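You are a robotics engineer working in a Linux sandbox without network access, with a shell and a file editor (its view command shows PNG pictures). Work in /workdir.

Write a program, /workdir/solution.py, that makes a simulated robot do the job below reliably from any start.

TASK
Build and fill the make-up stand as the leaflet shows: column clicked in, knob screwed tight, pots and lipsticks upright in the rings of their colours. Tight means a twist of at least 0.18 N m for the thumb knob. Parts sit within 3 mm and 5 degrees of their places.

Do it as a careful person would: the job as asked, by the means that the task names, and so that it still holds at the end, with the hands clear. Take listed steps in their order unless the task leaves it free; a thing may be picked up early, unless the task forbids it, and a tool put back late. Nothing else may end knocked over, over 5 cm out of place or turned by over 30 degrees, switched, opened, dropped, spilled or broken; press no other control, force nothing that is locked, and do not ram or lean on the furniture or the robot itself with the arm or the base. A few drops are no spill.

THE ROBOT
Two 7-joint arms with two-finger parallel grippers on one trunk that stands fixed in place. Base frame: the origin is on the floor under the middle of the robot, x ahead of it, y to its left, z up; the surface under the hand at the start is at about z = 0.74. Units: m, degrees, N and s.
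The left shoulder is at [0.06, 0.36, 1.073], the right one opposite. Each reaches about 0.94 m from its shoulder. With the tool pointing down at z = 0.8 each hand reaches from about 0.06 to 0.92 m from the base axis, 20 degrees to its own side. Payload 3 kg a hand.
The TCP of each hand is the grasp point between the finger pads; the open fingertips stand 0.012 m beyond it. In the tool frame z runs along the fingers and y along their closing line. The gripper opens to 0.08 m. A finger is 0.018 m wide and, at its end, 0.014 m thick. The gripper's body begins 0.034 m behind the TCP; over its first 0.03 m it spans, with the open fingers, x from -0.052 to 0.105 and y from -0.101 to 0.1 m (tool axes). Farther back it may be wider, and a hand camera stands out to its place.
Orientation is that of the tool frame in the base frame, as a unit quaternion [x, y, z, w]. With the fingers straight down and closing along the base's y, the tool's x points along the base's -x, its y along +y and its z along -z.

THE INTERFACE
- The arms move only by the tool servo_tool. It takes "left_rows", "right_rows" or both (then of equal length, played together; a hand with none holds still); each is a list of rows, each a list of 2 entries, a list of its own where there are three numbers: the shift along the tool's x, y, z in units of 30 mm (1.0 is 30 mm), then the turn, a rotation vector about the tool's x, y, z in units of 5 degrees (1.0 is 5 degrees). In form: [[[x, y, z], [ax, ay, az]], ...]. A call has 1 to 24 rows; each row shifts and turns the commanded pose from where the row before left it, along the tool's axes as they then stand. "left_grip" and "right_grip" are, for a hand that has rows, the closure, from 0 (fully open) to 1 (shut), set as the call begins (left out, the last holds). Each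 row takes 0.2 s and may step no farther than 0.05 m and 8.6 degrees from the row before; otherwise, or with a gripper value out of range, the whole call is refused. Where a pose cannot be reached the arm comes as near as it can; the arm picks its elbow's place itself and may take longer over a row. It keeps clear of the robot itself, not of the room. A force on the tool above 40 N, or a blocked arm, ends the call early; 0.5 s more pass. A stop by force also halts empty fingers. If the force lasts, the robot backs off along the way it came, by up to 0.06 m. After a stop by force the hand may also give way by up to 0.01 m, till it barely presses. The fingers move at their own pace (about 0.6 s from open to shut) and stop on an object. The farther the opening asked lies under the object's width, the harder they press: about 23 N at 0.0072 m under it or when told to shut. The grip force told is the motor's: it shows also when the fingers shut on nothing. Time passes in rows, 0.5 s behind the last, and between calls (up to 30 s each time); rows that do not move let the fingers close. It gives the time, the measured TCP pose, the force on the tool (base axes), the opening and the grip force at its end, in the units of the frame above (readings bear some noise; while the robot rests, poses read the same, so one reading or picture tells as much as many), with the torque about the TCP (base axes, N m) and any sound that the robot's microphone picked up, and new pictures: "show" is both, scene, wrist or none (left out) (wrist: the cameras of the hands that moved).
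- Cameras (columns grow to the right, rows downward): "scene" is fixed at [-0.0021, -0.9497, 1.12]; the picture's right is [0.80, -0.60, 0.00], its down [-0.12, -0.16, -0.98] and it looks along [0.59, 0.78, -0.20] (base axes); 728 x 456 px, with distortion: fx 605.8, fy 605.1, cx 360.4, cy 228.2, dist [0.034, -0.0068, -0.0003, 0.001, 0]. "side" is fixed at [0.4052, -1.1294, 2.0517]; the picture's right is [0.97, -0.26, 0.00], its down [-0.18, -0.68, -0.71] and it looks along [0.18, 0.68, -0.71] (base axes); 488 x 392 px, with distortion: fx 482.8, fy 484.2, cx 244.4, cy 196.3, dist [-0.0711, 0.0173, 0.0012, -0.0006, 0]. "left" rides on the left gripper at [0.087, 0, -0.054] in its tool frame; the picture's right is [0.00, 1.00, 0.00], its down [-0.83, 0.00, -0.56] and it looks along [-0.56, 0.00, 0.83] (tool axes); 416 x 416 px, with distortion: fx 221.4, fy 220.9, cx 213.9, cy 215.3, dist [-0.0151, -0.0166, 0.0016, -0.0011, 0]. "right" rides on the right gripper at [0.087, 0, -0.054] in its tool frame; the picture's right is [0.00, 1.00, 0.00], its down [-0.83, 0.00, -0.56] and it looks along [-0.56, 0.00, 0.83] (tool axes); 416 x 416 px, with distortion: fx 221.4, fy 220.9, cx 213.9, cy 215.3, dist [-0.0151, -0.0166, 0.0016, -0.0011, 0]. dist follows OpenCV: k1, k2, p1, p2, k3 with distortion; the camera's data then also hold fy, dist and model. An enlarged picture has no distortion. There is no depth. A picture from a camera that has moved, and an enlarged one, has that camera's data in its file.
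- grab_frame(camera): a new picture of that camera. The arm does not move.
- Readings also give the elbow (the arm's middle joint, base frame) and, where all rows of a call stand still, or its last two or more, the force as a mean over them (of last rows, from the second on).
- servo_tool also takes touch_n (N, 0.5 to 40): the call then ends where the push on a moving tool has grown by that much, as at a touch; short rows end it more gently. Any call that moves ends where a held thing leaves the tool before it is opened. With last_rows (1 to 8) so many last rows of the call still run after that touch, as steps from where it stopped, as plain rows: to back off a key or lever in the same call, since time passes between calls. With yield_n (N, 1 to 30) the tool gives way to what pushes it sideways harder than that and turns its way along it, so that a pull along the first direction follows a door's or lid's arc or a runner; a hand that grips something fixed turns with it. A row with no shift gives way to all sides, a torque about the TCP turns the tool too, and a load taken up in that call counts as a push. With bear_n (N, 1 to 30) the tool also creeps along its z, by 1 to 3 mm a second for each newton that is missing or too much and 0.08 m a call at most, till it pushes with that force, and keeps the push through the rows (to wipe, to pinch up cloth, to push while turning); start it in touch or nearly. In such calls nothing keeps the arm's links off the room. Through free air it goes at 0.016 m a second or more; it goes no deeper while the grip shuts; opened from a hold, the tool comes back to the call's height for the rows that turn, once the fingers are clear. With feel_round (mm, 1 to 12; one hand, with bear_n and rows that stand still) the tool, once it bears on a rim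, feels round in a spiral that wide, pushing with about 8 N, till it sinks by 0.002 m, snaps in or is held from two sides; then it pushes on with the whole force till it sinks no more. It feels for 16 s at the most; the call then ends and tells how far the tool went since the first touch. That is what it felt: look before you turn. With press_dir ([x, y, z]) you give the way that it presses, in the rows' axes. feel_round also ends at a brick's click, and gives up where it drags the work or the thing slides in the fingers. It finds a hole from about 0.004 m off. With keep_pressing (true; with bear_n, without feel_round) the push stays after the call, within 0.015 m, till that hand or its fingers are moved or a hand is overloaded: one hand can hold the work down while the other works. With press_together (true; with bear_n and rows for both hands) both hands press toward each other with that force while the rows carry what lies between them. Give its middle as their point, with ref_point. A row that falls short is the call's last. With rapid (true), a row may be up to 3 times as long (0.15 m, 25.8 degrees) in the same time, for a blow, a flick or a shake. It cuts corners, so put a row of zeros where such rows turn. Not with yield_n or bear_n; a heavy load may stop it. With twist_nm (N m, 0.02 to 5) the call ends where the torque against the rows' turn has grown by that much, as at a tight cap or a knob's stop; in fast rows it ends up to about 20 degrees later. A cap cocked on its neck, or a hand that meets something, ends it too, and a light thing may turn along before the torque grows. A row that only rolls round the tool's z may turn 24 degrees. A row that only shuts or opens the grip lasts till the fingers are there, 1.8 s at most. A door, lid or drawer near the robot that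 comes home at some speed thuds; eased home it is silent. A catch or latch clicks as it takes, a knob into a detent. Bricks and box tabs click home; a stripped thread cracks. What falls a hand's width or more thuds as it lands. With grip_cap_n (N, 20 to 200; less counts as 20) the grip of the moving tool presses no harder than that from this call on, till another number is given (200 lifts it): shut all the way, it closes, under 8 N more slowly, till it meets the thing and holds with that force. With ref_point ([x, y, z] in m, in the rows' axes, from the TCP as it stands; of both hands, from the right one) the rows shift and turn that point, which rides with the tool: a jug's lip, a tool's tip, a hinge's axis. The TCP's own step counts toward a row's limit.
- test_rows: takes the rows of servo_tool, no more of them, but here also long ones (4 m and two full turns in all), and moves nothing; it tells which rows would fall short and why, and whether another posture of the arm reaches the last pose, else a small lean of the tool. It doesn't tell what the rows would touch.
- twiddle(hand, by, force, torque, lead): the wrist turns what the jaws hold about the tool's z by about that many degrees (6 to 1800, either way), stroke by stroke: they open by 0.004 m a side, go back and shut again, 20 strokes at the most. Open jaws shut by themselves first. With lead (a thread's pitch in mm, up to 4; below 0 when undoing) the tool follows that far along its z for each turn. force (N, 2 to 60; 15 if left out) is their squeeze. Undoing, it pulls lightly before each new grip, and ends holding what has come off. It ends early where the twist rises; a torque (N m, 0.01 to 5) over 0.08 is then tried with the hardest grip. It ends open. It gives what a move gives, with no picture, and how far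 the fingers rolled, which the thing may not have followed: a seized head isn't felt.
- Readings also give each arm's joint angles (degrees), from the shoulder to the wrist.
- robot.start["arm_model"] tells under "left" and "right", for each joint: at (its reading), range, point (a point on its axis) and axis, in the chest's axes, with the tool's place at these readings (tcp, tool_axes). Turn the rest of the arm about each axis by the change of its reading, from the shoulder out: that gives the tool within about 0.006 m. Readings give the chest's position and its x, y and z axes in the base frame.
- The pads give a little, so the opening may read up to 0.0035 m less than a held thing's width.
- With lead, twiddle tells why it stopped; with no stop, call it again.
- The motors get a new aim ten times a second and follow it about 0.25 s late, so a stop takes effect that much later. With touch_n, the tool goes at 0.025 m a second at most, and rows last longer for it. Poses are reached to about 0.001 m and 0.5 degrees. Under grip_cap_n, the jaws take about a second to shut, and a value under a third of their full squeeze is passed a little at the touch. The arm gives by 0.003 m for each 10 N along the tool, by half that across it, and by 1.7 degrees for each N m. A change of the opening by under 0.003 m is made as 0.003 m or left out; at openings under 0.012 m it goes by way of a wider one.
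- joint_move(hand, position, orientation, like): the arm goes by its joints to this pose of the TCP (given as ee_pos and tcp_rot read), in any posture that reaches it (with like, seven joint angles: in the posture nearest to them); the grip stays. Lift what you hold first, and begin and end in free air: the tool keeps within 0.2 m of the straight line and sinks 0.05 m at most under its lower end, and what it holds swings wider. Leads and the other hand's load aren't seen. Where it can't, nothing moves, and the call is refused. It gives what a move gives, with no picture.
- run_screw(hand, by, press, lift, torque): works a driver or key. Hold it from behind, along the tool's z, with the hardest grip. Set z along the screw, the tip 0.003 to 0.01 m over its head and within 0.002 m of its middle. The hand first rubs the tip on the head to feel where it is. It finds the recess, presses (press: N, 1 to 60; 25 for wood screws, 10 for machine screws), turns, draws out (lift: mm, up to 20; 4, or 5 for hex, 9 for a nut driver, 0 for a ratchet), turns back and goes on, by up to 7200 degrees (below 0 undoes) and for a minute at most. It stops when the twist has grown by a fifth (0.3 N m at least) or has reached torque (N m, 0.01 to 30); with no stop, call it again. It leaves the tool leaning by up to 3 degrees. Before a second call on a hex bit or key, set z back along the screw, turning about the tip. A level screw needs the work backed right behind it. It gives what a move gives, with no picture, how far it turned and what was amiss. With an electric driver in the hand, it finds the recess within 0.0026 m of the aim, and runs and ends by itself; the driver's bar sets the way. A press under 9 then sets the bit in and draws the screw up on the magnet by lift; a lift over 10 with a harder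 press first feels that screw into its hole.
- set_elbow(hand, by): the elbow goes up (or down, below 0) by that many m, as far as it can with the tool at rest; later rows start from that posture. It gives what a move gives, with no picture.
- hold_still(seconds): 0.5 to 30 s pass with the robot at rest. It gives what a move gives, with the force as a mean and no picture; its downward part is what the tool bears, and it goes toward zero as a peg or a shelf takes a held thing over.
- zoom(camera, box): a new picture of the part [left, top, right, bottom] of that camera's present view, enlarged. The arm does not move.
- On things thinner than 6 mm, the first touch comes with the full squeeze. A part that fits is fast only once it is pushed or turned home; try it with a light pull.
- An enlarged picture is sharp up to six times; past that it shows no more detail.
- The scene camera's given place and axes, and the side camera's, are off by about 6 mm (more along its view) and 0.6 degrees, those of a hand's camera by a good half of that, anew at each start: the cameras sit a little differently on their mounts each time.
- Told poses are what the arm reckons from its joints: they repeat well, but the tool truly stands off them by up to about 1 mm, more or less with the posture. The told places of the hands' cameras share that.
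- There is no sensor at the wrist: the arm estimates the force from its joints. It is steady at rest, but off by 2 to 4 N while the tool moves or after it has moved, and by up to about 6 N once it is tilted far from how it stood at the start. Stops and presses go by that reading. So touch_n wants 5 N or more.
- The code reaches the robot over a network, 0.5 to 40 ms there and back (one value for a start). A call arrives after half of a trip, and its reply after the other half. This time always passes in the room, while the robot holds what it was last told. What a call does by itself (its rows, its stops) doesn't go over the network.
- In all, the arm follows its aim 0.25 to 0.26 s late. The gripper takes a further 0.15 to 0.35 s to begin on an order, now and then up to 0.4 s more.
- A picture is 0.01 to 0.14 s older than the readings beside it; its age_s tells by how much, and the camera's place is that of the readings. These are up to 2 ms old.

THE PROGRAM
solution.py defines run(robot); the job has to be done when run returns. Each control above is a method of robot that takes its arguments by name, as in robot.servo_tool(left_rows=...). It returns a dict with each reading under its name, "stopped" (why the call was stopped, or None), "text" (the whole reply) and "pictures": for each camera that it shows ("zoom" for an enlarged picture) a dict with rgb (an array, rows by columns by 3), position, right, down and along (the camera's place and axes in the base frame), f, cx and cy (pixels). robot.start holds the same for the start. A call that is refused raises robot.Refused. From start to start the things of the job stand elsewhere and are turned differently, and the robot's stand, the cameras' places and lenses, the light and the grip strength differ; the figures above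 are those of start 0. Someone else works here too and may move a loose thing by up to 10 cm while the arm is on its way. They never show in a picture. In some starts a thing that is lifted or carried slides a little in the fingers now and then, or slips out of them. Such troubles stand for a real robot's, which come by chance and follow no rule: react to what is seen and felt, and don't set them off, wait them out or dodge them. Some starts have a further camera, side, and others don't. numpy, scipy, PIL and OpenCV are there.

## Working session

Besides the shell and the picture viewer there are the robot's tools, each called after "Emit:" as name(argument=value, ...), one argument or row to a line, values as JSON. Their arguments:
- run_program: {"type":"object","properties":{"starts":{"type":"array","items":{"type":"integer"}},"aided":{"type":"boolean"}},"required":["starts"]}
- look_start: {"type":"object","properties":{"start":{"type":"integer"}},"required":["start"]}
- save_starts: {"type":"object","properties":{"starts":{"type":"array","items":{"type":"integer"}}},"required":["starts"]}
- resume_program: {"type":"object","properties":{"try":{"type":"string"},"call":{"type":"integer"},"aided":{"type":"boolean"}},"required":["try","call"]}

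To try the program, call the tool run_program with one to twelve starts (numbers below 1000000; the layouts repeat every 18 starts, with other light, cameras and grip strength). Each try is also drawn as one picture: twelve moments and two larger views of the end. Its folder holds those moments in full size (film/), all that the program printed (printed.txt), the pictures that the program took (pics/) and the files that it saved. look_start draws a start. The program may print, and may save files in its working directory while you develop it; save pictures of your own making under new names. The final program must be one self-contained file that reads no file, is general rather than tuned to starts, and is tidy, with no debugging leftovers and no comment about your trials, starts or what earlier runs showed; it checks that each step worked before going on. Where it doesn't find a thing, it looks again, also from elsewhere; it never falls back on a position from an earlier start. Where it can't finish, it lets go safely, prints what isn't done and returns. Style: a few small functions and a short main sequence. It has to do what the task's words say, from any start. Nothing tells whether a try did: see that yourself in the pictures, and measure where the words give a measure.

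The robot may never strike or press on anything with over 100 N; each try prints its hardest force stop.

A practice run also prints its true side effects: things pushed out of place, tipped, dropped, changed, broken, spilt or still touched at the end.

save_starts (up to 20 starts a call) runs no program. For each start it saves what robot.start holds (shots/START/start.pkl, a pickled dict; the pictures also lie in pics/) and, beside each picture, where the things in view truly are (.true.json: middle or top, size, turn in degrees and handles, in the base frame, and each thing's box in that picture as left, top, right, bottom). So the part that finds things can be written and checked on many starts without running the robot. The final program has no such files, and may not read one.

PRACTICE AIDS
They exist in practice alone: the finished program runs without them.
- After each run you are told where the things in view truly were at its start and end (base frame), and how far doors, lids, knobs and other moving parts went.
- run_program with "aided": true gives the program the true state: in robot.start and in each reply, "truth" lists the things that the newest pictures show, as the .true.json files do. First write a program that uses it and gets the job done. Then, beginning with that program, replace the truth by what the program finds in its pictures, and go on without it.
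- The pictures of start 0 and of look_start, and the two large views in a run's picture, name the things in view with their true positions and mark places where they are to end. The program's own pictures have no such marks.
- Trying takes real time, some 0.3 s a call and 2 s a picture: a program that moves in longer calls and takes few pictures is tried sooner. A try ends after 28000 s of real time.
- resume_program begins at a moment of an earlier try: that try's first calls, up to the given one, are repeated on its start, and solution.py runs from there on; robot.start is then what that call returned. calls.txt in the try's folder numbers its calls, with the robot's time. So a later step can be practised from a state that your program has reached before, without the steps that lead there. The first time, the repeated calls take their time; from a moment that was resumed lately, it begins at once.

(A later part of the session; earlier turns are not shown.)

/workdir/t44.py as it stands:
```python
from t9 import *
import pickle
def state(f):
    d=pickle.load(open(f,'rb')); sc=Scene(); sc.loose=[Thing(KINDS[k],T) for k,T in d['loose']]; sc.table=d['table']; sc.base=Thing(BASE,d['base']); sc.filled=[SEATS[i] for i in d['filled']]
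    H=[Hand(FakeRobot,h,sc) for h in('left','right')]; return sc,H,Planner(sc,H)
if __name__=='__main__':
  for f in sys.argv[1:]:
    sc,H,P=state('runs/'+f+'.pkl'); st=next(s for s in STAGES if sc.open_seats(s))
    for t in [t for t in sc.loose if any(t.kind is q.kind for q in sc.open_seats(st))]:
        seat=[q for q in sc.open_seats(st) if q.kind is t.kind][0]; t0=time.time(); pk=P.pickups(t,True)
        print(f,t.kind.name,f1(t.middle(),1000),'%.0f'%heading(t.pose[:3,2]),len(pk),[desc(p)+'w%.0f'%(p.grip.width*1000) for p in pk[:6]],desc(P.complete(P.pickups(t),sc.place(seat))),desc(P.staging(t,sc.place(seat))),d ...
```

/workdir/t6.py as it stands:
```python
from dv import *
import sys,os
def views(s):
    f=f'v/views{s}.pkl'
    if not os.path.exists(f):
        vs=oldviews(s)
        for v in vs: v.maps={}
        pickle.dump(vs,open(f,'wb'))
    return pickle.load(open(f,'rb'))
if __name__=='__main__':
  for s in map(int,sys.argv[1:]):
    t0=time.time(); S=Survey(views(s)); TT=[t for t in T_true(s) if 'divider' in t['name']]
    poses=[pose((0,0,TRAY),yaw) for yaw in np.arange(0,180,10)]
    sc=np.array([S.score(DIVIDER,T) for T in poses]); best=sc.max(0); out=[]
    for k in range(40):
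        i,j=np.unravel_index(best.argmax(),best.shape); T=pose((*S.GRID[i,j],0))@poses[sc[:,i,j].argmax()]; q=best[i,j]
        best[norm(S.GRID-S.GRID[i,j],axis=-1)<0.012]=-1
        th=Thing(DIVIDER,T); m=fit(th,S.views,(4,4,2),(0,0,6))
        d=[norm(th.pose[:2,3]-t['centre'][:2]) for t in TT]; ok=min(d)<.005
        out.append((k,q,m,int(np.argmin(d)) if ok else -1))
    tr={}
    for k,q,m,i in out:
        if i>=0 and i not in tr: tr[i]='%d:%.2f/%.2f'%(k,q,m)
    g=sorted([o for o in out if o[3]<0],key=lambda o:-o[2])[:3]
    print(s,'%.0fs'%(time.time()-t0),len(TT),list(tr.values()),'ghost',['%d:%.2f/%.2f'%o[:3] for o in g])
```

```bash
cd /workdir; cat src/c_vision.py; cat hook.py full.py
```

```text
# ---------------------------------------------------------------- seeing

ANY = (-999, 999)
COLOURS = {                                        # ranges of hue, saturation and brightness
    'green': ((85, 170), (0.30, 2), (0.08, 9)), 'pink': ((322, 368), (0.22, 0.66), (0.2, 9)),
    'red': ((345, 372), (0.68, 2), (0.1, 9)), 'orange': ((13, 30), (0.74, 2), (0.15, 9)),
    'purple': ((262, 335), (0.35, 2), (0.04, 0.7)), 'tray': ((80, 190), (0.09, 0.4), (0.1, 0.6)),
    'ochre': ((33, 75), (0.70, 2), (0.06, 9)), 'gleam': ((43, 80), (0.33, 2), (0.55, 9)),
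    'amber': ((20, 45), (0.80, 2), (0.06, 9)), 'wood': ((25, 46), (0.33, 0.74), (0.2, 9)),
    'white': (ANY, (-1, 0.27), (0.52, 9)), 'shade': ((-60, 65), (-1, 0.38), (0.15, 9)),
    'dark': (ANY, ANY, (-1, 0.42)), 'black': (ANY, ANY, (-1, 0.22))}
BLENDS = {'plastic': ('white', 'shade'), 'brass': ('ochre', 'gleam'), 'metal': ('brass', 'amber')}


def sample(image, uv):
    uv = uv.astype(np.float32)
    return cv2.remap(image, uv[..., 0], uv[..., 1], cv2.INTER_LINEAR, borderMode=cv2.BORDER_REPLICATE)


class View:
    """An undistorted picture with its camera's pose and the things known to stand in the way."""

    def __init__(self, picture, camera, gain, screens=()):
        self.rgb = cv2.GaussianBlur(picture['rgb'] * np.float32(gain / 255), (0, 0), 0.6)
        self.hsv = cv2.split(cv2.cvtColor(self.rgb, cv2.COLOR_RGB2HSV))
        self.f, self.middle = picture['f'], np.array([picture['cx'], picture['cy']])
        self.camera, self.screens, self.maps = camera, list(screens), {}

    def colour(self, name):
        """How well each pixel suits a colour, from 0 to 1."""
        if name == 'edge' and name not in self.maps:
            change = cv2.morphologyEx(self.rgb, cv2.MORPH_GRADIENT, np.ones((5, 5))).max(2)
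            self.maps[name] = np.clip(change / (self.hsv[2] + 0.2) * 5 - 0.4, 0, 1)
        if name in BLENDS and name not in self.maps:
            self.maps[name] = np.maximum(*map(self.colour, BLENDS[name]))
        if name not in self.maps:
            mid = np.mean(COLOURS[name][0])
            values = (self.hsv[0] - mid + 180) % 360 - 180 + mid, self.hsv[1], self.hsv[2]
            self.maps[name] = np.prod([np.clip(np.minimum(v - low, high - v) / soft + 0.5, 0, 1) for v, (low, high), soft
                                       in zip(values, COLOURS[name], (5, 0.1, 0.1))], axis=0, dtype=np.float32)
        return self.maps[name]

    def balance(self):
        """The gains that make the white things neutral and give the table its usual brightness."""
        bright = np.median(self.hsv[2][self.colour('wood') > 0.5])
        white = np.median(self.rgb[(self.hsv[1] < 0.27) & (self.hsv[2] > bright)], axis=0)
        gains = (white[0] / white) ** 0.7
        return gains * 0.64 / bright if np.isfinite(gains).all() else 1.0

    def project(self, points):
        local = apply(inv(self.camera), points)
        depth = np.maximum(local[..., 2], 1e-3)
        return local[..., :2] / depth[..., None] * self.f + self.middle, depth

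    def paint(self, image, thing, solid, value):
        uv = self.project(apply(thing.pose, solid.corners))[0]
        cv2.fillConvexPoly(image, cv2.convexHull(uv.clip(-1e4, 1e4).astype(np.int32)), value)

    def unexplained(self, colour, things):
        """Like colour, but without what the things and the bare table account for."""
        expected = np.full_like(self.hsv[0], colour == 'wood')
        alike = (colour, 'white', None) if colour == 'plastic' else (colour,)
        for thing, solid in sorted(((t, s) for t in things for s in t.kind.solids), key=lambda pair: pair[1].colour in alike):
            self.paint(expected, thing, solid, float(solid.colour in alike))
        return self.colour(colour) * (1 - cv2.dilate(expected, np.ones((7, 7))))

    def sees(self, points, others, thing=None, solid=None):
        """Which points are in the picture and not hidden, except by that solid of that thing."""
        uv = self.project(points)[0]
        seen = ((uv > 3) & (uv < np.array(self.rgb.shape[1::-1]) - 4)).all(-1)
        for other in others + self.screens if seen.any() else []:
            back = inv(other.pose)
            eye, local = apply(back, self.camera[:3, 3]), apply(back, points)
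            for s in other.kind.solids:
                if s.planes is not None and not (s is solid and other is thing):
                    seen &= ~s.blocks(eye, local)
        return seen

    def outline(self, thing, solid, others):
        """Visible points of a solid's outline, with their outward normals in the picture."""
        corners = apply(thing.pose, solid.corners)
        uv = self.project(corners)[0]
        if len(corners) == 2:
            a, b = np.array([0]), np.array([1])
        else:
            a = cv2.convexHull(uv.astype(np.float32), returnPoints=False)[:, 0]
            b = np.roll(a, -1)
        sides = uv[b] - uv[a]
        length = norm(sides, axis=1) + 1e-9
        ends = np.cumsum(length)
        along = np.arange(1, ends[-1], max(3, ends[-1] / 150))
        k = np.searchsorted(ends, along)
        share = ((ends[k] - along) / length[k])[:, None]
        points = corners[a[k]] * share + corners[b[k]] * (1 - share)
        seen = self.sees(points, others, thing, solid)
        return points[seen], (sides[k][:, ::-1] * [1, -1] / length[k, None])[seen]

    def edges(self, uv, normals, colour, reach):
        """Pixels along each normal to the edge at which the colour ends, and that edge's strength."""
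        steps = np.arange(-reach - 2, reach + 2.1, 0.5)
        line = uv[:, None] + steps[:, None] * normals[:, None]
        across = (normals[:, ::-1] * [1, -1])[:, None]
        rgb, own = (sum(sample(image, line + k * across) for k in (-1, 0, 1)) / 3
                    for image in (self.rgb, self.colour(colour)))
        change = norm(rgb[:, 6:-2] - rgb[:, 2:-6], axis=2) / (norm(rgb[:, 4:-4], axis=2) + 0.2)
        inner, outer = own[:, :-8], own[:, 8:]
        gate = 0.04 + 0.16 * inner + 0.8 * np.maximum(inner - outer, 0)
        strength = np.minimum(change, 0.3 + 0.1 * change) * gate
        rows, best = np.arange(len(uv)), strength.argmax(1)
        window = np.clip(best[:, None] + np.arange(-2, 3), 1, change.shape[1] - 2)
        peak = window[rows, change[rows[:, None], window].argmax(1)]
        before, top, after = (change[rows, peak + k] for k in (-1, 0, 1))
        fine = np.clip(0.5 * (before - after) / np.minimum(before - 2 * top + after, -1e-6), -1, 1)
        return steps[peak + 4] + 0.5 * fine, strength[rows, best]


def fit(group, views, shift, turn, others=(), search=6 * MM, frame=None):
    """Moves a group of things as one until their outlines lie on the edges in the views.

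    shift (mm) and turn (degrees) say how far they may be off along and about the frame's axes.
    Returns the share of the visible outline that then has an edge; short sides count nearly as much as long ones.
    """
    frame = pose(group[0].corners().mean(0)) if frame is None else frame
    spread = np.r_[np.broadcast_to(shift, 3) * MM, np.radians(np.broadcast_to(turn, 3))]
    others = group + [o for o in others if o not in group and norm(o.pose[:2, 3] - frame[:2, 3]) < 0.15]
    prior, moved, match = np.diag(1 / np.maximum(spread, 1e-7) ** 2), np.zeros(6), 0.0
    for scale in (1, 1, 1, 0.5, 0.5, 0.25, 0.25, 0.1, 0.1, 0.1):
        H, g, hits, shares = prior.copy(), -prior @ moved, [], []
        for view, (thing, solid) in product(views, [(t, s) for t in group for s in t.kind.solids if s.colour]):
            points, normals = view.outline(thing, solid, others)
            if not len(points):
                continue
            uv, depth = view.project(points)
            pixel = depth.mean() / view.f
            reach = np.ceil(max(search * scale / pixel, 2.5))
            offset, strength = view.edges(uv, normals, solid.colour, reach)
            slope = np.c_[normals * view.f, -((uv - view.middle) * normals).sum(1)] / depth[:, None]
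            slope = slope @ view.camera[:3, :3].T @ frame[:3, :3]
            J = np.c_[slope, np.cross(apply(inv(frame), points), slope)]
            noise = max(reach / 4, 0.6)
            weight = np.clip(strength / 0.1, 0, 1) / (noise ** 2 + offset ** 2) / (4 + (0.3 * MM / pixel) ** 2)
            H += J.T @ (J * weight[:, None])
            g += J.T @ (weight * offset)
            hits.append(np.clip(strength / 0.05, 0, 1) * (abs(offset) < max(1.8, 0.5 * MM / pixel)))
            shares.append(1 / (6 + (normals @ normals.T > 0.94).sum(1)))
        if not hits:
            return 0.0
        step = np.linalg.solve(H, g)
        moved += step
        for thing in group:
            thing.pose = frame @ pose(step[:3], *np.degrees(step[:2:-1])) @ inv(frame) @ thing.pose
        match = np.average(np.concatenate(hits), weights=np.concatenate(shares))
    return match


def marked(thing, views, others):
    """How clearly the views show the band or stud where the thing's pose says it is."""
    if thing.kind.mark is None:
        return 0
    rows, clarity = apply(thing.pose, thing.kind.mark), []
    outward = unit(thing.kind.mark[:, 4] * [1, 1, 0]) @ thing.pose[:3, :3].T
    for view in views:
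        facing = (unit(view.camera[:3, 3] - rows[:, 4]) * outward).sum(1)
        seen = view.sees(rows[:, 4], [thing] + others) & (facing > max(0.8 * facing.max(), 0.15))
        if seen.any():
            tone = np.log(sample(view.rgb, view.project(rows[seen])[0]) + 0.05)
            clarity += list(((tone - tone[:, :1]) * (tone - tone[:, -1:])).sum(2).max(1).clip(0, 0.16) ** 0.5)
    return sum(clarity) / (len(clarity) + 1) / 0.4


def shown(thing, views, others):
    """How much of a thing's colour the views show where it should be."""
    values = [sample(view.colour(colour), view.project(at[None])[0])[0, view.sees(at, others)]
              for view in views for points, colour in thing.kind.core for at in [apply(thing.pose, points)]]
    return np.concatenate(values + [[0]]).mean()


def identify(thing, views, others, search=6 * MM):
    """Fits a thing that keeps its lean and height, also in the poses that look much the same, and keeps the best."""
    others = [o for o in others if o is not thing and norm(o.pose[:3, 3] - thing.pose[:3, 3]) < 0.15]
    trials = [Thing(thing.kind, T) for T in thing.pose @ np.array([pose()] + thing.kind.twins)
              if abs(T[2, :3]).max() > abs(thing.pose[2, :3]).max() - 0.01]
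    matches = [fit([trial], views, (4, 4, 0.15), (0, 0, 6 * trial.kind.has_heading(trial.pose)), others, search)
               for trial in trials]
    merits = [match + marked(trial, views, others) - 0.25 * (trial.pose[2, 2] < -0.5) + 0.04 * (trial is trials[0])
              for match, trial in zip(matches, trials)]
    thing.pose = trials[np.argmax(merits)].pose
    return matches[np.argmax(merits)]


class Survey:
    """The table seen from above, merged from several views into maps of colour at any height."""
    CELL, PAD = 2 * MM, 125
    GRID = np.stack(np.meshgrid(np.arange(0.46, 1.08, CELL), np.arange(-0.58, 0.82, CELL), indexing='ij'), -1)

    def __init__(self, views):
        self.views, self.colour, self.layers, self.open = views, View.colour, {}, []
        for view in views:
            mask = np.zeros(view.rgb.shape[:2], np.float32)
            mask[2:-2, 2:-2] = 1
            for screen in view.screens:
                for solid in screen.kind.solids:
                    view.paint(mask, screen, solid, 0)
            self.open.append(mask)
        wood = (self.average(pose((0, 0, TABLE)), np.zeros((1, 3)), 'wood') > 0.5).astype(np.uint8)
        patches = cv2.findContours(cv2.morphologyEx(wood, cv2.MORPH_OPEN, np.ones((4, 4))),
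                                   cv2.RETR_EXTERNAL, cv2.CHAIN_APPROX_SIMPLE)[0]
        self.table = cv2.fillConvexPoly(wood * 0, cv2.convexHull(max(patches, key=cv2.contourArea)), 1)

    def without(self, things):
        """The same survey, blind to these things."""
        other = copy(self)
        other.layers, other.colour = {}, cache(lambda view, name: view.unexplained(name, things))
        return other

    @classmethod
    def cells(cls, points):
        indices = ((points[..., :2] - cls.GRID[0, 0]) / cls.CELL).round().astype(int)
        return tuple(np.moveaxis(indices.clip(0, np.array(cls.GRID.shape[:2]) - 1), -1, 0))

    def layer(self, colour, z):
        """For each cell, how well the views agree that this colour is there at this height."""
        key = colour, round(z / (3 * MM))
        if key not in self.layers:
            cells = np.array([[0, self.CELL, self.GRID[0, 0, 0]], [self.CELL, 0, self.GRID[0, 0, 1]],
                              [0, 0, key[1] * 3 * MM], [0, 0, 1]])
            total, count = 0, 0.2
            for view, mask in zip(self.views, self.open):
                K = np.array([[view.f, 0, view.middle[0]], [0, view.f, view.middle[1]], [0, 0, 1]])
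                warped = cv2.warpPerspective(np.dstack([self.colour(view, colour) * mask, mask]), K @ inv(view.camera)[:3] @ cells,
                                             self.GRID.shape[1::-1], flags=cv2.INTER_LINEAR | cv2.WARP_INVERSE_MAP)
                total, count = total + warped[..., 0], count + warped[..., 1]
            self.layers[key] = np.pad(np.uint8(255 * total / count), self.PAD)
        return self.layers[key]

    def average(self, T, points, colour):
        rows, columns = self.GRID.shape[:2]
        total = np.zeros((rows, columns), np.uint16)
        for x, y, z in apply(T, points):
            i, j = self.PAD + round(x / self.CELL), self.PAD + round(y / self.CELL)
            total += self.layer(colour, z)[i:i + rows, j:j + columns]
        return total * np.float32(1 / 255 / len(points))

    def score(self, kind, T):
        core = np.prod([self.average(T, *marks) + 0.02 for marks in kind.core], axis=0) ** (1 / len(kind.core))
        beside = [self.average(T, points, colour) for points, colour in kind.halo
                  if len(kind.rests) == 1 or abs(T[2, :3] @ unit(points.mean(0) - kind.middle())) < 0.9]
        return core * (1 - np.max([0 * core] + beside, axis=0)) * self.table

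    def guesses(self, kind, rest, count):
        """The likeliest poses of a kind of part that rests in that way and at that height, with their scores."""
        poses = [pose(yaw=yaw) @ rest for yaw in (range(-90, 90, 6) if kind.has_heading(rest) else [0])]
        scores = np.array([np.uint8(250 * self.score(kind, T)) for T in poses])
        best = scores.max(0) / 250
        self.layers.clear()
        for _ in range(count):
            i, j = np.unravel_index(best.argmax(), best.shape)
            yield best[i, j], pose((*self.GRID[i, j], 0)) @ poses[scores[:, i, j].argmax()]
            best[norm(self.GRID - self.GRID[i, j], axis=-1) < 0.015] = -1


# dev instrumentation: logs calls and fits to log.txt, overlays to fit_NNN.png, state to state_NNN.pkl
import sys,pickle,traceback,time,re,numpy as np,cv2
import sol
from sol import *
from dv import overlay,KINDS
from PIL import Image
FZ=[0]; EL=[0]; LOG=open('log.txt','w',buffering=1); N=[0]; JOB=[None]
def log(*a): print('[%d]'%N[0],*a,file=LOG)
def f1(v,k=1): return '('+' '.join('%.1f'%x for x in np.ravel(v)*k)+')'
class Spy:
    def __init__(s,r): s.r=r; s.start=r.start; s.Refused=r.Refused
    def __getattr__(s,n):
        def call(**k):
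            N[0]+=1; rep=getattr(s.r,n)(**k)
            if n in('zoom','grab_frame','test_rows'): return rep
            h=k.get('hand') or ('left' if 'left_rows' in k else 'right')
            o={a:b for a,b in k.items() if 'rows' not in a}
            FZ[0]=rep[h+'_force'][2]; EL[0]=max(EL[0],rep['left_elbow'][1])
            extra=[l for l in rep['text'].split('\n') if not re.match(r'(left|right)[_ ]|time|chest|hardest press',l) and l.strip()]
            txt=' '.join(l for l in extra if not l.startswith(('stopped','stops so far'))); st=rep['stopped'] or ''; touch='changed by as much' in st
            st='touch' if touch else re.sub(r'stopped in row \d+ \(\w+ hand\): |; the commanded.*','',st)
            if n!='servo_tool' or (st and not touch) or txt or set(o)-{'touch_n',h+'_grip'}: log('  ',n[:5],h[0],' '.join('%s=%s'%(a[:5],b) for a,b in o.items() if a not in('hand','press_dir','position','orientation','like')),f1(rep[h+'_ee_pos'],1000),'F',f1(rep[h+'_force']),'w%.1f'%(1000*rep[h+'_grip_width']),st[:200],txt[:500],*([rep[h+'_joint angles']] if 'leant' in txt or n=='joint_move' else []))
            return rep
        return call
_fit=sol.fit; FITS=[]
def fitlog(group,views,*a,**k):
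    b=group[0].pose.copy(); m=_fit(group,views,*a,**k)
    if len(views)==1 and group[0].kind.name!='pads': FITS.append((m,b,[replace(t) for t in group],views[0],[replace(o) for o in (a[2] if len(a)>2 else []) if o not in group],a[4] if len(a)>4 else None))
    return m
sol.fit=fitlog
def report(tag,final=None):
    if not FITS: return
    best=max(FITS,key=lambda f:f[0]) if final is None else min(FITS,key=lambda f:norm(f[2][0].pose-final))
    m,_,group,v,others,F=best; b=FITS[0][1]; name=group[0].kind.name.split()[-1]
    G=pose(b[:3,3]) if F is None else F; D=inv(G)@group[0].pose@inv(b)@G
    log(tag,name,'m%.2f'%m,f1(D[:3,3],1000),f1(turn_of(D)),'' if F is not None else 'at '+f1(group[0].pose[:3,3],1000),'' if best is FITS[0] else '#%d (m0 %.2f)'%([f is best for f in FITS].index(True),FITS[0][0]))
    Image.fromarray(overlay(v,group,1,others)).save('fit_%03d_%s.jpg'%(N[0],name),quality=88)
    pickle.dump(dict(rgb=(v.rgb*200).clip(0,255).astype('u1'),camera=v.camera,f=v.f,middle=v.middle,before=b,after=[(KINDS.index(t.kind),t.pose) for t in group],others=[(KINDS.index(t.kind),t.pose) for t in others],tool=v.screens[0].pose,width=[h.width for h in JOB[0].hands]),open('fit_%03d_%s.pkl'%(N[0],name),'wb'))
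    FITS.clear()
def dump(job):
    sc=job.scene
    pickle.dump(dict(loose=[(KINDS.index(t.kind),t.pose) for t in sc.loose],base=sc.base.pose,table=sc.table,filled=[SEATS.index(s) for s in sc.filled],hands=[(h.mount,h.gain) for h in job.hands]),open('state_%03d.pkl'%N[0],'wb'))
def load(robot,f):
    d=pickle.load(open(f,'rb')); job=Job.__new__(Job)
    c=Hand.calibrate; Hand.calibrate=lambda s:None; job.__init__(robot); Hand.calibrate=c
    sc=job.scene; sc.loose=[Thing(KINDS[k],T) for k,T in d['loose']]; sc.table=d['table']; sc.base=Thing(BASE,d['base']); sc.filled=[SEATS[i] for i in d['filled']]
    for h,(m,g) in zip(job.hands,d['hands']): h.mount,h.gain=m,g
    N[0]=int(f.split('_')[-1][:-4]); return job
def wrap(cls,name,before=None,after=None):
    f=getattr(cls,name)
    def g(s,*a,**k):
        if before: before(s,*a,**k)
        r=f(s,*a,**k)
        if after: after(s,r,*a,**k)
        return r
    setattr(cls,name,g)
def pd(p):
    T=p.start@p.grip.approach
    return '%s %s cost %.1f tilt %.0f dir %.0f cam %.0f reach %.3f at %s'%(p.thing.kind.name,p.hand.side,p.cost,np.degrees(np.arccos(min(1,-T[2,2]))),heading(T[:3,2]),heading(T[:3,0]),p.hand.reach(T),f1(T[:3,3],1000))
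wrap(Job,'__init__',lambda s,r:JOB.__setitem__(0,s))
wrap(Job,'approach',lambda s,p,*a,**k:(log('GRASP',pd(p)),dump(s)))
wrap(Hand,'lower',None,lambda s,r,*a,**k:log('lower %.1f'%(1000*r),f1(s.pose[:2,3]-a[0][:2,3],1000),'Fz %.0f'%FZ[0]))
def keep(s,vs):
    V=[]
    for v in vs: w=View.__new__(View); w.__dict__.update(v.__dict__); w.maps={}; V.append(w)
    pickle.dump(V,open('views_%03d.pkl'%N[0],'wb'))
wrap(Survey,'__init__',keep)
wrap(Trouble,'__init__',lambda s,*a:(report('failed'),log('TROUBLE',*a,'elbow y %.3f'%EL[0])))
wrap(Job,'measure',None,lambda s,r,h,t:report('fit',t.pose))
wrap(Job,'measure_stand',None,lambda s,r,h,*a:report('fit'))
wrap(Job,'measure_load',None,lambda s,r,h,*a:report('held',h.load.pose))
wrap(Scene,'inspect',None,lambda s,r,seat,v:report('seat',r[0].pose) if len(v)==1 else log('survey seat',seat.kind.name,'m%.2f'%r[1],r[2],f1(r[0].pose[:3,3]-s.place(seat)[:3,3],1000)))
wrap(Job,'survey',None,lambda s,r:(dump(s),log('SURVEY',len(s.scene.loose),'loose',len(s.scene.filled),'filled; down:',[(t.kind.name,f1(t.middle(),1000)) for t in s.scene.loose if t.pose[2,2]<.9])))
wrap(Job,'nudge',lambda s,t:log('NUDGE',t.kind.name))
import sys; sys.path.insert(0,'/workdir')
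import hook, sol
def run(robot):
    sol.run(hook.Spy(robot))
```

```bash
cd /workdir; cat t36.py; python3 t36.py 2>&1 | tail -70 | cut -c1-220
```

```text
import glob,re
for d in sorted(glob.glob('runs/018*')+glob.glob('runs/02[037]*')):
    L=open(d+'/log.txt').read().split('\n'); g=0; n=0
    for i,l in enumerate(L):
        if 'GRASP' in l: g=l; n+=1
        if 'TROUBLE' in l and 'slipped' in l:
            s=[x for x in L[max(0,i-6):i] if 'left the tool' in x]; nxt=[x for x in L[i:] if 'SURVEY' in x][:1]
            at=re.search(r'\(([-\d. ]+)\) F',s[0])[1] if s else '?'
            print(d[5:8],d[14:],'#%d'%n,re.sub(r' (cost|dir|cam|reach|tilt) \S+','',g).replace('GRASP ',''),'->',l.split(']')[0][1:],at,'|',re.sub(r"[',]",'',nxt[0].split('SURVEY')[1])[:110] if nxt else '')
018 111 #2 [62] column left at (895.5 357.3 770.1) -> 71 ? | 
018 111 #3 [96] column left at (898.3 350.8 770.2) -> 105 ? | 
018 111 #4 [130] column left at (903.0 345.5 770.0) -> 139 ? | 
018 111 #5 [164] column left at (910.9 341.2 769.7) -> 173 ? | 
018 112 #2 [35] column left at (886.4 345.5 767.2) -> 45 ? | 
018 114 #2 [34] column left at (906.5 218.5 767.9) -> 44 ? | 
018 115 #2 [34] column left at (878.5 145.2 767.1) -> 44 ? | 
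018 115 #7 [172] green pot right at (868.7 -96.1 774.8) -> 183 839.2 -104.7 1000.0 | 
018 115 #12 [303] divider left at (683.1 410.4 808.7) -> 311 681.8 410.5 888.1 | 
018 122 #19 [538] red lipstick right at (920.1 -209.6 807.5) -> 549 756.4 -134.0 999.4 | 
020 127 #5 [128] green pot right at (762.3 -272.8 776.7) -> 137 761.3 -270.0 842.0 |  18 loose 2 filled; down: []
020 127 #10 [263] divider left at (596.7 387.6 810.0) -> 271 596.3 385.6 891.1 |  14 loose 6 filled; down: [(divider (912.9 -153.1 742.4))]
020 130 #7 [156] green pot right at (804.2 -159.1 777.4) -> 166 636.7 121.2 829.9 |  16 loose 4 filled; down: []
020 135 #5 [210] green pot right at (740.8 -178.8 781.3) -> 218 739.0 -179.3 829.3 |  18 loose 2 filled; down: []
023 146 #4 [55] column right at (643.1 220.0 759.3) -> 69 450.8 461.0 1079.4 |  20 loose 0 filled; down: [(column (590.9 272.1 757.1))]
023 151 #10 [224] divider left at (707.1 355.1 803.0) -> 233 685.3 151.3 917.4 |  14 loose 6 filled; down: [(divider (651.3 160.3 742.1))]
023 158 #15 [523] deck left at (823.7 567.1 772.0) -> 533 799.0 466.5 880.0 |  11 loose 9 filled; down: []
027 181 #10 [266] divider left at (624.1 448.4 803.0) -> 277 607.6 130.5 929.2 |  13 loose 6 filled; down: []
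027 183 #7 [232] green pot right at (917.8 -143.9 773.9) -> 242 683.7 -399.0 873.1 |  16 loose 4 filled; down: []
027 193 #19 [510] orange lipstick left at (655.6 -175.5 797.0) -> 523 651.3 -127.9 906.5 |  5 loose 15 filled; down: [(orange lipstick (588.3 -165.1 759.1))]
027 195 #14 [397] divider left at (699.4 510.9 810.0) -> 405 698.8 510.6 889.1 |  12 loose 8 filled; down: [(divider (670.2 516.6 799.7))]
027 195 #17 [480] knob left at (736.7 322.3 773.0) -> 490 736.4 320.3 857.0 |  10 loose 10 filled; down: []
```

```bash
cd /workdir; cat t9.py; cat all4.sh; cat v/plan_new.txt | cut -c1-200; cat t46.py
```

```text
from t6 import *
def prep(s):
    sc=loadscene(s); H=[Hand(FakeRobot,h,sc) for h in('left','right')]; P=Planner(sc,H)
    base=sc.base=[t for t in sc.loose if t.kind is BASE][0]; sc.loose.remove(base)
    spots=Survey.GRID[sc.room(base,sc.table)>.1075]; far=np.max([norm(spots-h.shoulder[:2],axis=1) for h in H],axis=0)
    base.pose=pose((*spots[far.argmin()],.758),(lambda y:y+(57-y+45)%90-45)(heading(base.pose[:3,0]))); return sc,H,P
def desc(p):
    if not p: return '-'
    T=p.start@p.grip.approach
    return '%s%.1f/t%.0f'%(p.hand.side[0],p.cost,np.degrees(np.arccos(min(1,-T[2,2]))))+('s%.0f'%norm(turn_of(inv(p.grip.hold)@p.grip.approach)) if norm(p.grip.hold-p.grip.approach)>.01 else '')
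if __name__=='__main__':
  for s in map(int,sys.argv[1:]):
    t0=time.time(); sc,H,PL=prep(s); out=[]
    for st in STAGES:
        o=[]; seats=list(st)
        while seats:
            L=[(p,seat) for t in sc.loose if any(t.kind is q.kind for q in seats) for P in [PL.pickups(t)] for seat in seats if seat.kind is t.kind for p in [PL.complete(P,sc.place(seat))] if p]
            if L: p,seat=min(L,key=lambda x:x[0].cost); t=p.thing; o.append(desc(p))
            else:
                seat=seats[0]; t=([t for t in sc.loose if t.kind is seat.kind] or [None])[0]
                if not t: seats.remove(seat); sc.filled.append(seat); continue
                p=PL.staging(t,sc.place(seat)); tw=not p; p=p or PL.staging(t,sc.place(seat),True); o.append('R'+'R'*tw+desc(p)+(f1(p.goal[:2,3],100) if p else f1(t.pose[:2,3],1000)))
            seats.remove(seat); sc.loose.remove(t); sc.filled.append(seat)
        out.append(' '.join(x for x in o if 'R' in x) or max(o,key=lambda x:float(x[1:].split('/')[0])))
    print(s,'%.0fs'%(time.time()-t0),f1(sc.base.pose[:2,3],100),'%.0f'%(heading(sc.base.pose[:3,0])%90),' | '.join(out))
export OMP_NUM_THREADS=1; python3 $1 0 1 2 3 4 5 6 7 8 > v/o1.txt 2>&1 & python3 $1 9 10 11 12 13 14 15 16 17 > v/o2.txt 2>&1; wait; cat v/o1.txt v/o2.txt
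0 5s ( 64.6   1.6) 57 l7.0/t42 | r7.8/t30 | l3.3/t15 | l0.0/t0 | l0.0/t0 | r1.7/t15
1 11s ( 64.6   2.0) 57 RR-(921.6 295.8) | Rr20.2/t40( 70.0 -42.0) | l2.9/t15 | l0.0/t0 | l0.0/t0 | r1.8/t15
2 5s ( 64.6   1.6) 57 l0.0/t44 | r14.3/t30 | l3.3/t15 | l1.1/t10 | l0.0/t0 | r1.7/t15
3 9s ( 64.8   1.6) 57 RR-(928.7 364.0) | Rr14.8/t45( 72.0 -42.0) | l3.7/t15 | l0.0/t0 | l0.0/t0 | r3.5/t30
4 9s ( 64.8   6.4) 57 Rl13.8/t35s35( 77.3  15.8) | r9.9/t30 | l2.2/t15 | l0.0/t0 | l0.0/t0 | r3.0/t0
5 7s ( 64.6   0.0) 57 Rl5.3/t25( 92.0  13.5) | r4.5/t0 | l3.7/t0 | l0.0/t0 | l0.0/t0 | r1.7/t15
6 6s ( 64.6   0.0) 57 RR-(974.4 265.7) | r4.0/t0 | r3.2/t25 | l0.0/t0 | l0.0/t0 | r1.7/t15
7 8s ( 64.6   0.0) 57 Rl15.6/t25s35( 88.0  12.5) | r4.0/t0 | l3.7/t0 | l0.1/t0 | l0.0/t0 | r1.7/t15
8 3s ( 64.8   0.0) 57 l2.0/t45 | r12.9/t30 | l3.7/t0 | l0.0/t0 | l0.0/t0 | r1.7/t15
9 9s ( 64.6   6.4) 57 RR-(924.3 460.6) | l6.2/t30 | l2.2/t15 | l0.0/t0 | l0.5/t0 | r1.7/t15
10 13s ( 64.8   0.0) 57 Rl21.6/t20s35( 77.3   5.8) | Rr18.0/t40( 78.0 -48.0) | l3.7/t0 | l0.0/t0 | l0.0/t0 | r1.8/t15
11 12s ( 64.8   6.6) 57 Rl4.6/t0( 82.0  27.5) | Rr13.5/t45( 64.0 -38.0) | l2.3/t15 | l1.1/t10 | l0.0/t0 | l1.7/t15
12 13s ( 64.8   0.0) 57 Rl30.3/t20s15( 79.3  -1.8) | Rr15.6/t45( 64.0 -58.0) | l3.7/t0 | l0.0/t0 | l0.0/t0 | r1.8/t15
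13 9s ( 64.6   1.6) 57 RR-(907.1 382.1) | Rr11.9/t45( 68.0 -42.0) | l3.3/t15 | l0.0/t0 | l0.0/t0 | r2.4/t30
14 4s ( 64.6  11.6) 57 l0.1/t45 | l8.9/t30 | l2.4/t15 | l1.1/t10 | l0.0/t0 | r6.5/t30
15 7s ( 64.6   1.4) 57 l0.0/t48 | Rr14.8/t45( 64.0  20.0) | l3.5/t15 | l0.0/t0 | l0.0/t0 | r3.1/t30
16 10s ( 64.6   0.0) 57 Rl4.8/t0( 82.0  19.5) | r4.0/t0 | l3.7/t0 | l0.0/t0 | l2.5/t0 | r2.4/t30
17 9s ( 64.8   1.6) 57 Rl8.4/t25s25( 90.0  19.5) | Rr14.1/t40( 66.0 -42.0) | l3.7/t15 | l0.0/t0 | l0.0/t0 | r2.6/t15
from t44 import *
import glob,re
def fk(q,side):
    M=FakeRobot.start['arm_model'][side]; T=pose((0,0,1.073)); out=[]
    for p,a,at,qq in zip(M['point'],M['axis'],M['at'],q):
        R=np.eye(4); R[:3,:3]=Rotation.from_rotvec(np.array(a)*(qq-at),degrees=True).as_matrix()
        T=T@pose(p)@R@pose(-np.array(p)); out.append((apply(T,np.array(p)),T[:3,:3]@a))
    E=pose(M['tcp']); E[:3,:3]=np.array(M['tool_axes']).T
    return T@E,out
def show(d,n,side,q):
    f=[f for f in sorted(glob.glob(d+'/state_*.pkl'),key=lambda f:int(f.split('_')[-1][:-4])) if int(f.split('_')[-1][:-4])<n][-1]; sc,H,P=state(f); h=H[side=='right']
    T,o=fk(q,side); w=o[4][0]; fo=o[4][1]*np.sign(o[4][1]@(w-o[3][0])); s=-o[5][1]; F=np.eye(4); F[:3,:3]=np.c_[np.cross(s,fo),s,fo]; F[:3,3]=w
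    print(d[-3:],n,'wrist',f1(w,1000),'side',s,'model',f1(h.wrists(T)[1][0],1000),f1(h.wrists(T)[-1][0],1000))
    seg=np.array([[0,y,z] for y in (-.085,-.04,0,.04,.085) for z in np.arange(-.25,.01,.02)]); L=[]
    for t in sc.things():
        Pw=apply(t.pose,surface(t.kind)); p=apply(inv(F),Pw); dd=norm(p[:,None]-seg,axis=2).min(1); b=norm(Pw[:,None]-h.balls(T),axis=2).min()
        L.append((dd.min(),t.kind.name,f1(p[dd.argmin()],1000),b))
    for x in sorted(L)[:2]: print('     %.3f %s %s model gap %.3f'%(x[0],x[1],x[2],x[3]-WRIST_RADIUS))
if __name__=='__main__':
  for d in sorted(glob.glob('runs/%s*'%sys.argv[1])):
    last=-9
    for l in open(d+'/log.txt'):
        m=re.match(r'\[(\d+)\].*the (\w+) \w+ leant.*(\[.*\])',l)
        if m:
            if int(m[1])>last+3: show(d,int(m[1]),m[2],eval(m[3]))
            last=int(m[1])
  show('runs/028_start221',48,'left',[13.6, 64.8, -5.8, 70.2, -75.2, 9.1, -88.5])
```

```bash
cd /workdir; sed -i "s/glob.glob('runs\/018\*')+glob.glob('runs\/02\[037\]\*')/glob.glob('runs\/028*')+glob.glob('runs\/03[1-9]*')/" t36.py; python3 t36.py 2>&1 | tail -70 | cut -c1-220; ls runs | cut -c1-3 | uniq -c | tr '\n' ' '; python3 t46.py 031 2>&1 | cut -c1-200
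```

```text
028 200 #7 [150] pink pot right at (926.9 -286.8 774.3) -> 164 ? |  17 loose 3 filled; down: [(pink pot (898.6 -278.0 758.0))]
028 200 #16 [401] knob left at (796.2 346.0 773.0) -> 415 ? |  10 loose 10 filled; down: []
028 200 #20 [495] red lipstick right at (636.9 -256.7 797.0) -> 510 ? |  9 loose 11 filled; down: []
028 203 #14 [389] knob left at (579.2 273.7 766.0) -> 399 ? |  10 loose 10 filled; down: []
028 203 #16 [453] red lipstick right at (764.0 -264.2 797.0) -> 469 ? |  9 loose 11 filled; down: [(red lipstick (803.8 -198.7 757.1))]
028 203 #21 [599] red lipstick right at (642.4 -226.9 797.0) -> 611 ? |  5 loose 15 filled; down: [(red lipstick (803.5 -198.7 757.1)) (red lipstick (678.8 -277.8 757.0))]
028 204 #6 [175] green pot right at (908.9 -285.4 774.3) -> 188 ? |  16 loose 4 filled; down: []
028 204 #8 [242] divider left at (637.4 351.4 802.9) -> 257 ? |  15 loose 5 filled; down: [(divider (678.4 260.1 773.3))]
028 204 #15 [501] knob left at (731.3 239.0 773.0) -> 511 ? |  10 loose 10 filled; down: []
028 206 #7 [197] divider left at (642.3 392.3 803.1) -> 214 631.6 306.0 897.6 |  15 loose 5 filled; down: []
028 206 #8 [242] divider left at (655.5 277.2 810.1) -> 254 661.8 186.3 911.0 |  15 loose 5 filled; down: [(divider (606.5 169.0 742.1))]
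028 206 #11 [366] divider left at (650.6 330.2 810.0) -> 382 ? |  14 loose 6 filled; down: [(divider (707.1 183.1 742.1)) (divider (604.0 170.6 742.1)) (divider (618.6 318.7 7
028 206 #17 [578] divider left at (605.1 350.8 772.9) -> 586 604.4 351.1 852.5 |  12 loose 8 filled; down: [(divider (576.3 334.2 742.1))]
028 209 #9 [221] green pot left at (620.0 260.0 769.0) -> 238 ? |  16 loose 4 filled; down: []
028 209 #15 [414] deck left at (842.8 519.5 772.0) -> 428 817.5 406.4 873.4 |  10 loose 9 filled; down: []
028 209 #17 [535] knob left at (800.9 389.3 773.0) -> 548 ? |  9 loose 10 filled; down: []
028 212 #3 [47] column left at (844.1 431.7 839.0) -> 58 ? |  20 loose 0 filled; down: []
028 212 #8 [205] green pot right at (808.4 -95.5 781.4) -> 217 ? |  17 loose 3 filled; down: []
028 212 #15 [423] deck left at (823.5 568.5 772.0) -> 438 ? |  11 loose 9 filled; down: [(knob (787.8 457.6 762.0))]
028 215 #14 [353] deck left at (819.6 489.1 772.0) -> 367 ? |  11 loose 9 filled; down: [(knob (778.9 367.2 762.0))]
028 215 #20 [508] purple lipstick right at (633.4 -180.8 797.0) -> 523 ? |  7 loose 13 filled; down: [(purple lipstick (697.8 -118.1 757.1))]
028 218 #4 [61] column right at (642.9 220.0 759.1) -> 82 ? |  20 loose 0 filled; down: [(column (714.3 258.4 757.1))]
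028 218 #14 [342] divider left at (696.7 512.3 803.0) -> 355 ? |  14 loose 6 filled; down: []
028 218 #19 [524] knob left at (798.0 350.4 773.0) -> 538 ? |  10 loose 10 filled; down: []
028 221 #10 [283] divider left at (660.4 435.9 803.0) -> 296 ? |  14 loose 6 filled; down: [(divider (729.5 202.0 742.1))]
028 227 #4 [83] green pot right at (774.4 -189.1 776.0) -> 96 774.2 -189.0 856.0 |  19 loose 1 filled; down: []
028 227 #7 [174] pink pot right at (926.4 -250.4 774.4) -> 188 ? |  17 loose 3 filled; down: []
028 227 #17 [473] red lipstick right at (618.6 -206.2 797.0) -> 486 ? |  9 loose 11 filled; down: []
031 230 #13 [355] red lipstick left at (584.4 -30.5 790.0) -> 363 584.9 -29.3 869.3 |  9 loose 11 filled; down: [(red lipstick (567.7 14.9 750.0))]
031 241 #4 [82] column left at (824.9 214.2 761.1) -> 91 825.0 213.9 841.4 |  20 loose 0 filled; down: [(column (887.5 192.5 757.1))]
031 241 #14 [336] divider left at (707.1 354.8 803.0) -> 349 625.1 103.4 933.1 |  14 loose 6 filled; down: []
031 243 #16 [564] red lipstick right at (710.5 -256.0 797.0) -> 578 666.1 -117.5 917.8 |  9 loose 11 filled; down: [(red lipstick (647.8 -201.3 757.0))]
031 251 #8 [190] green pot right at (890.2 -62.1 773.9) -> 201 892.4 -61.3 854.0 |  16 loose 4 filled; down: []
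031 251 #22 [595] orange lipstick right at (622.2 -278.4 797.0) -> 607 663.0 -114.8 959.9 |  3 loose 16 filled; down: []
      1 002       1 003       1 005       9 006       9 007       1 008       1 009       1 010       1 011       1 012       1 013       1 014       1 015       1 016       1 017      10 018       1 019      10 020       1 021       1 022      10 023       1 024       1 025      10 026      10 027      10 028       1 029       1 030      10 031 235 237 wrist (731.5 -179.5 903.2) side [ 0.47 -0.79  0.4 ] model (727.0 -170.8 899.4) (731.0 -178.5 902.8)
     0.056 purple lipstick (-45.0 -108.7  12.7) model gap 0.051
     0.073 purple lipstick (-69.5 -70.4   6.6) model gap 0.033
240 48 wrist (711.0 306.0 898.3) side [-0.54 -0.77 -0.34] model (692.8 259.5 889.7) (692.6 257.5 889.7)
     0.059 divider (-35.2 109.9  30.6) model gap 0.022
     0.076 divider (-58.3  57.2  35.9) model gap 0.026
244 229 wrist (670.2 -98.4 915.0) side [ 0.16 -0.97 -0.2 ] model (673.5 -112.1 912.7) (671.9 -106.6 913.5)
     0.056 column (-39.6 -84.2  29.0) model gap 0.050
     0.099 orange lipstick (-28.7 126.6  74.6) model gap 0.032
251 249 wrist (705.0 -139.8 867.8) side [ 0.53 -0.78  0.32] model (697.0 -125.7 863.5) (702.6 -136.0 866.4)
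     0.054 pink pot (-27.6 -112.5  28.0) model gap 0.047
     0.068 base (-52.4 -105.4  28.0) model gap 0.047
221 48 wrist (701.7 248.0 921.7) side [-0.71 -0.06 -0.71] model (673.8 235.7 892.7) (702.5 248.1 922.7)
     0.054 divider (-20.9 120.4  25.4) model gap -0.008
     0.090 divider (-78.7 117.4  20.7) model gap 0.032
```

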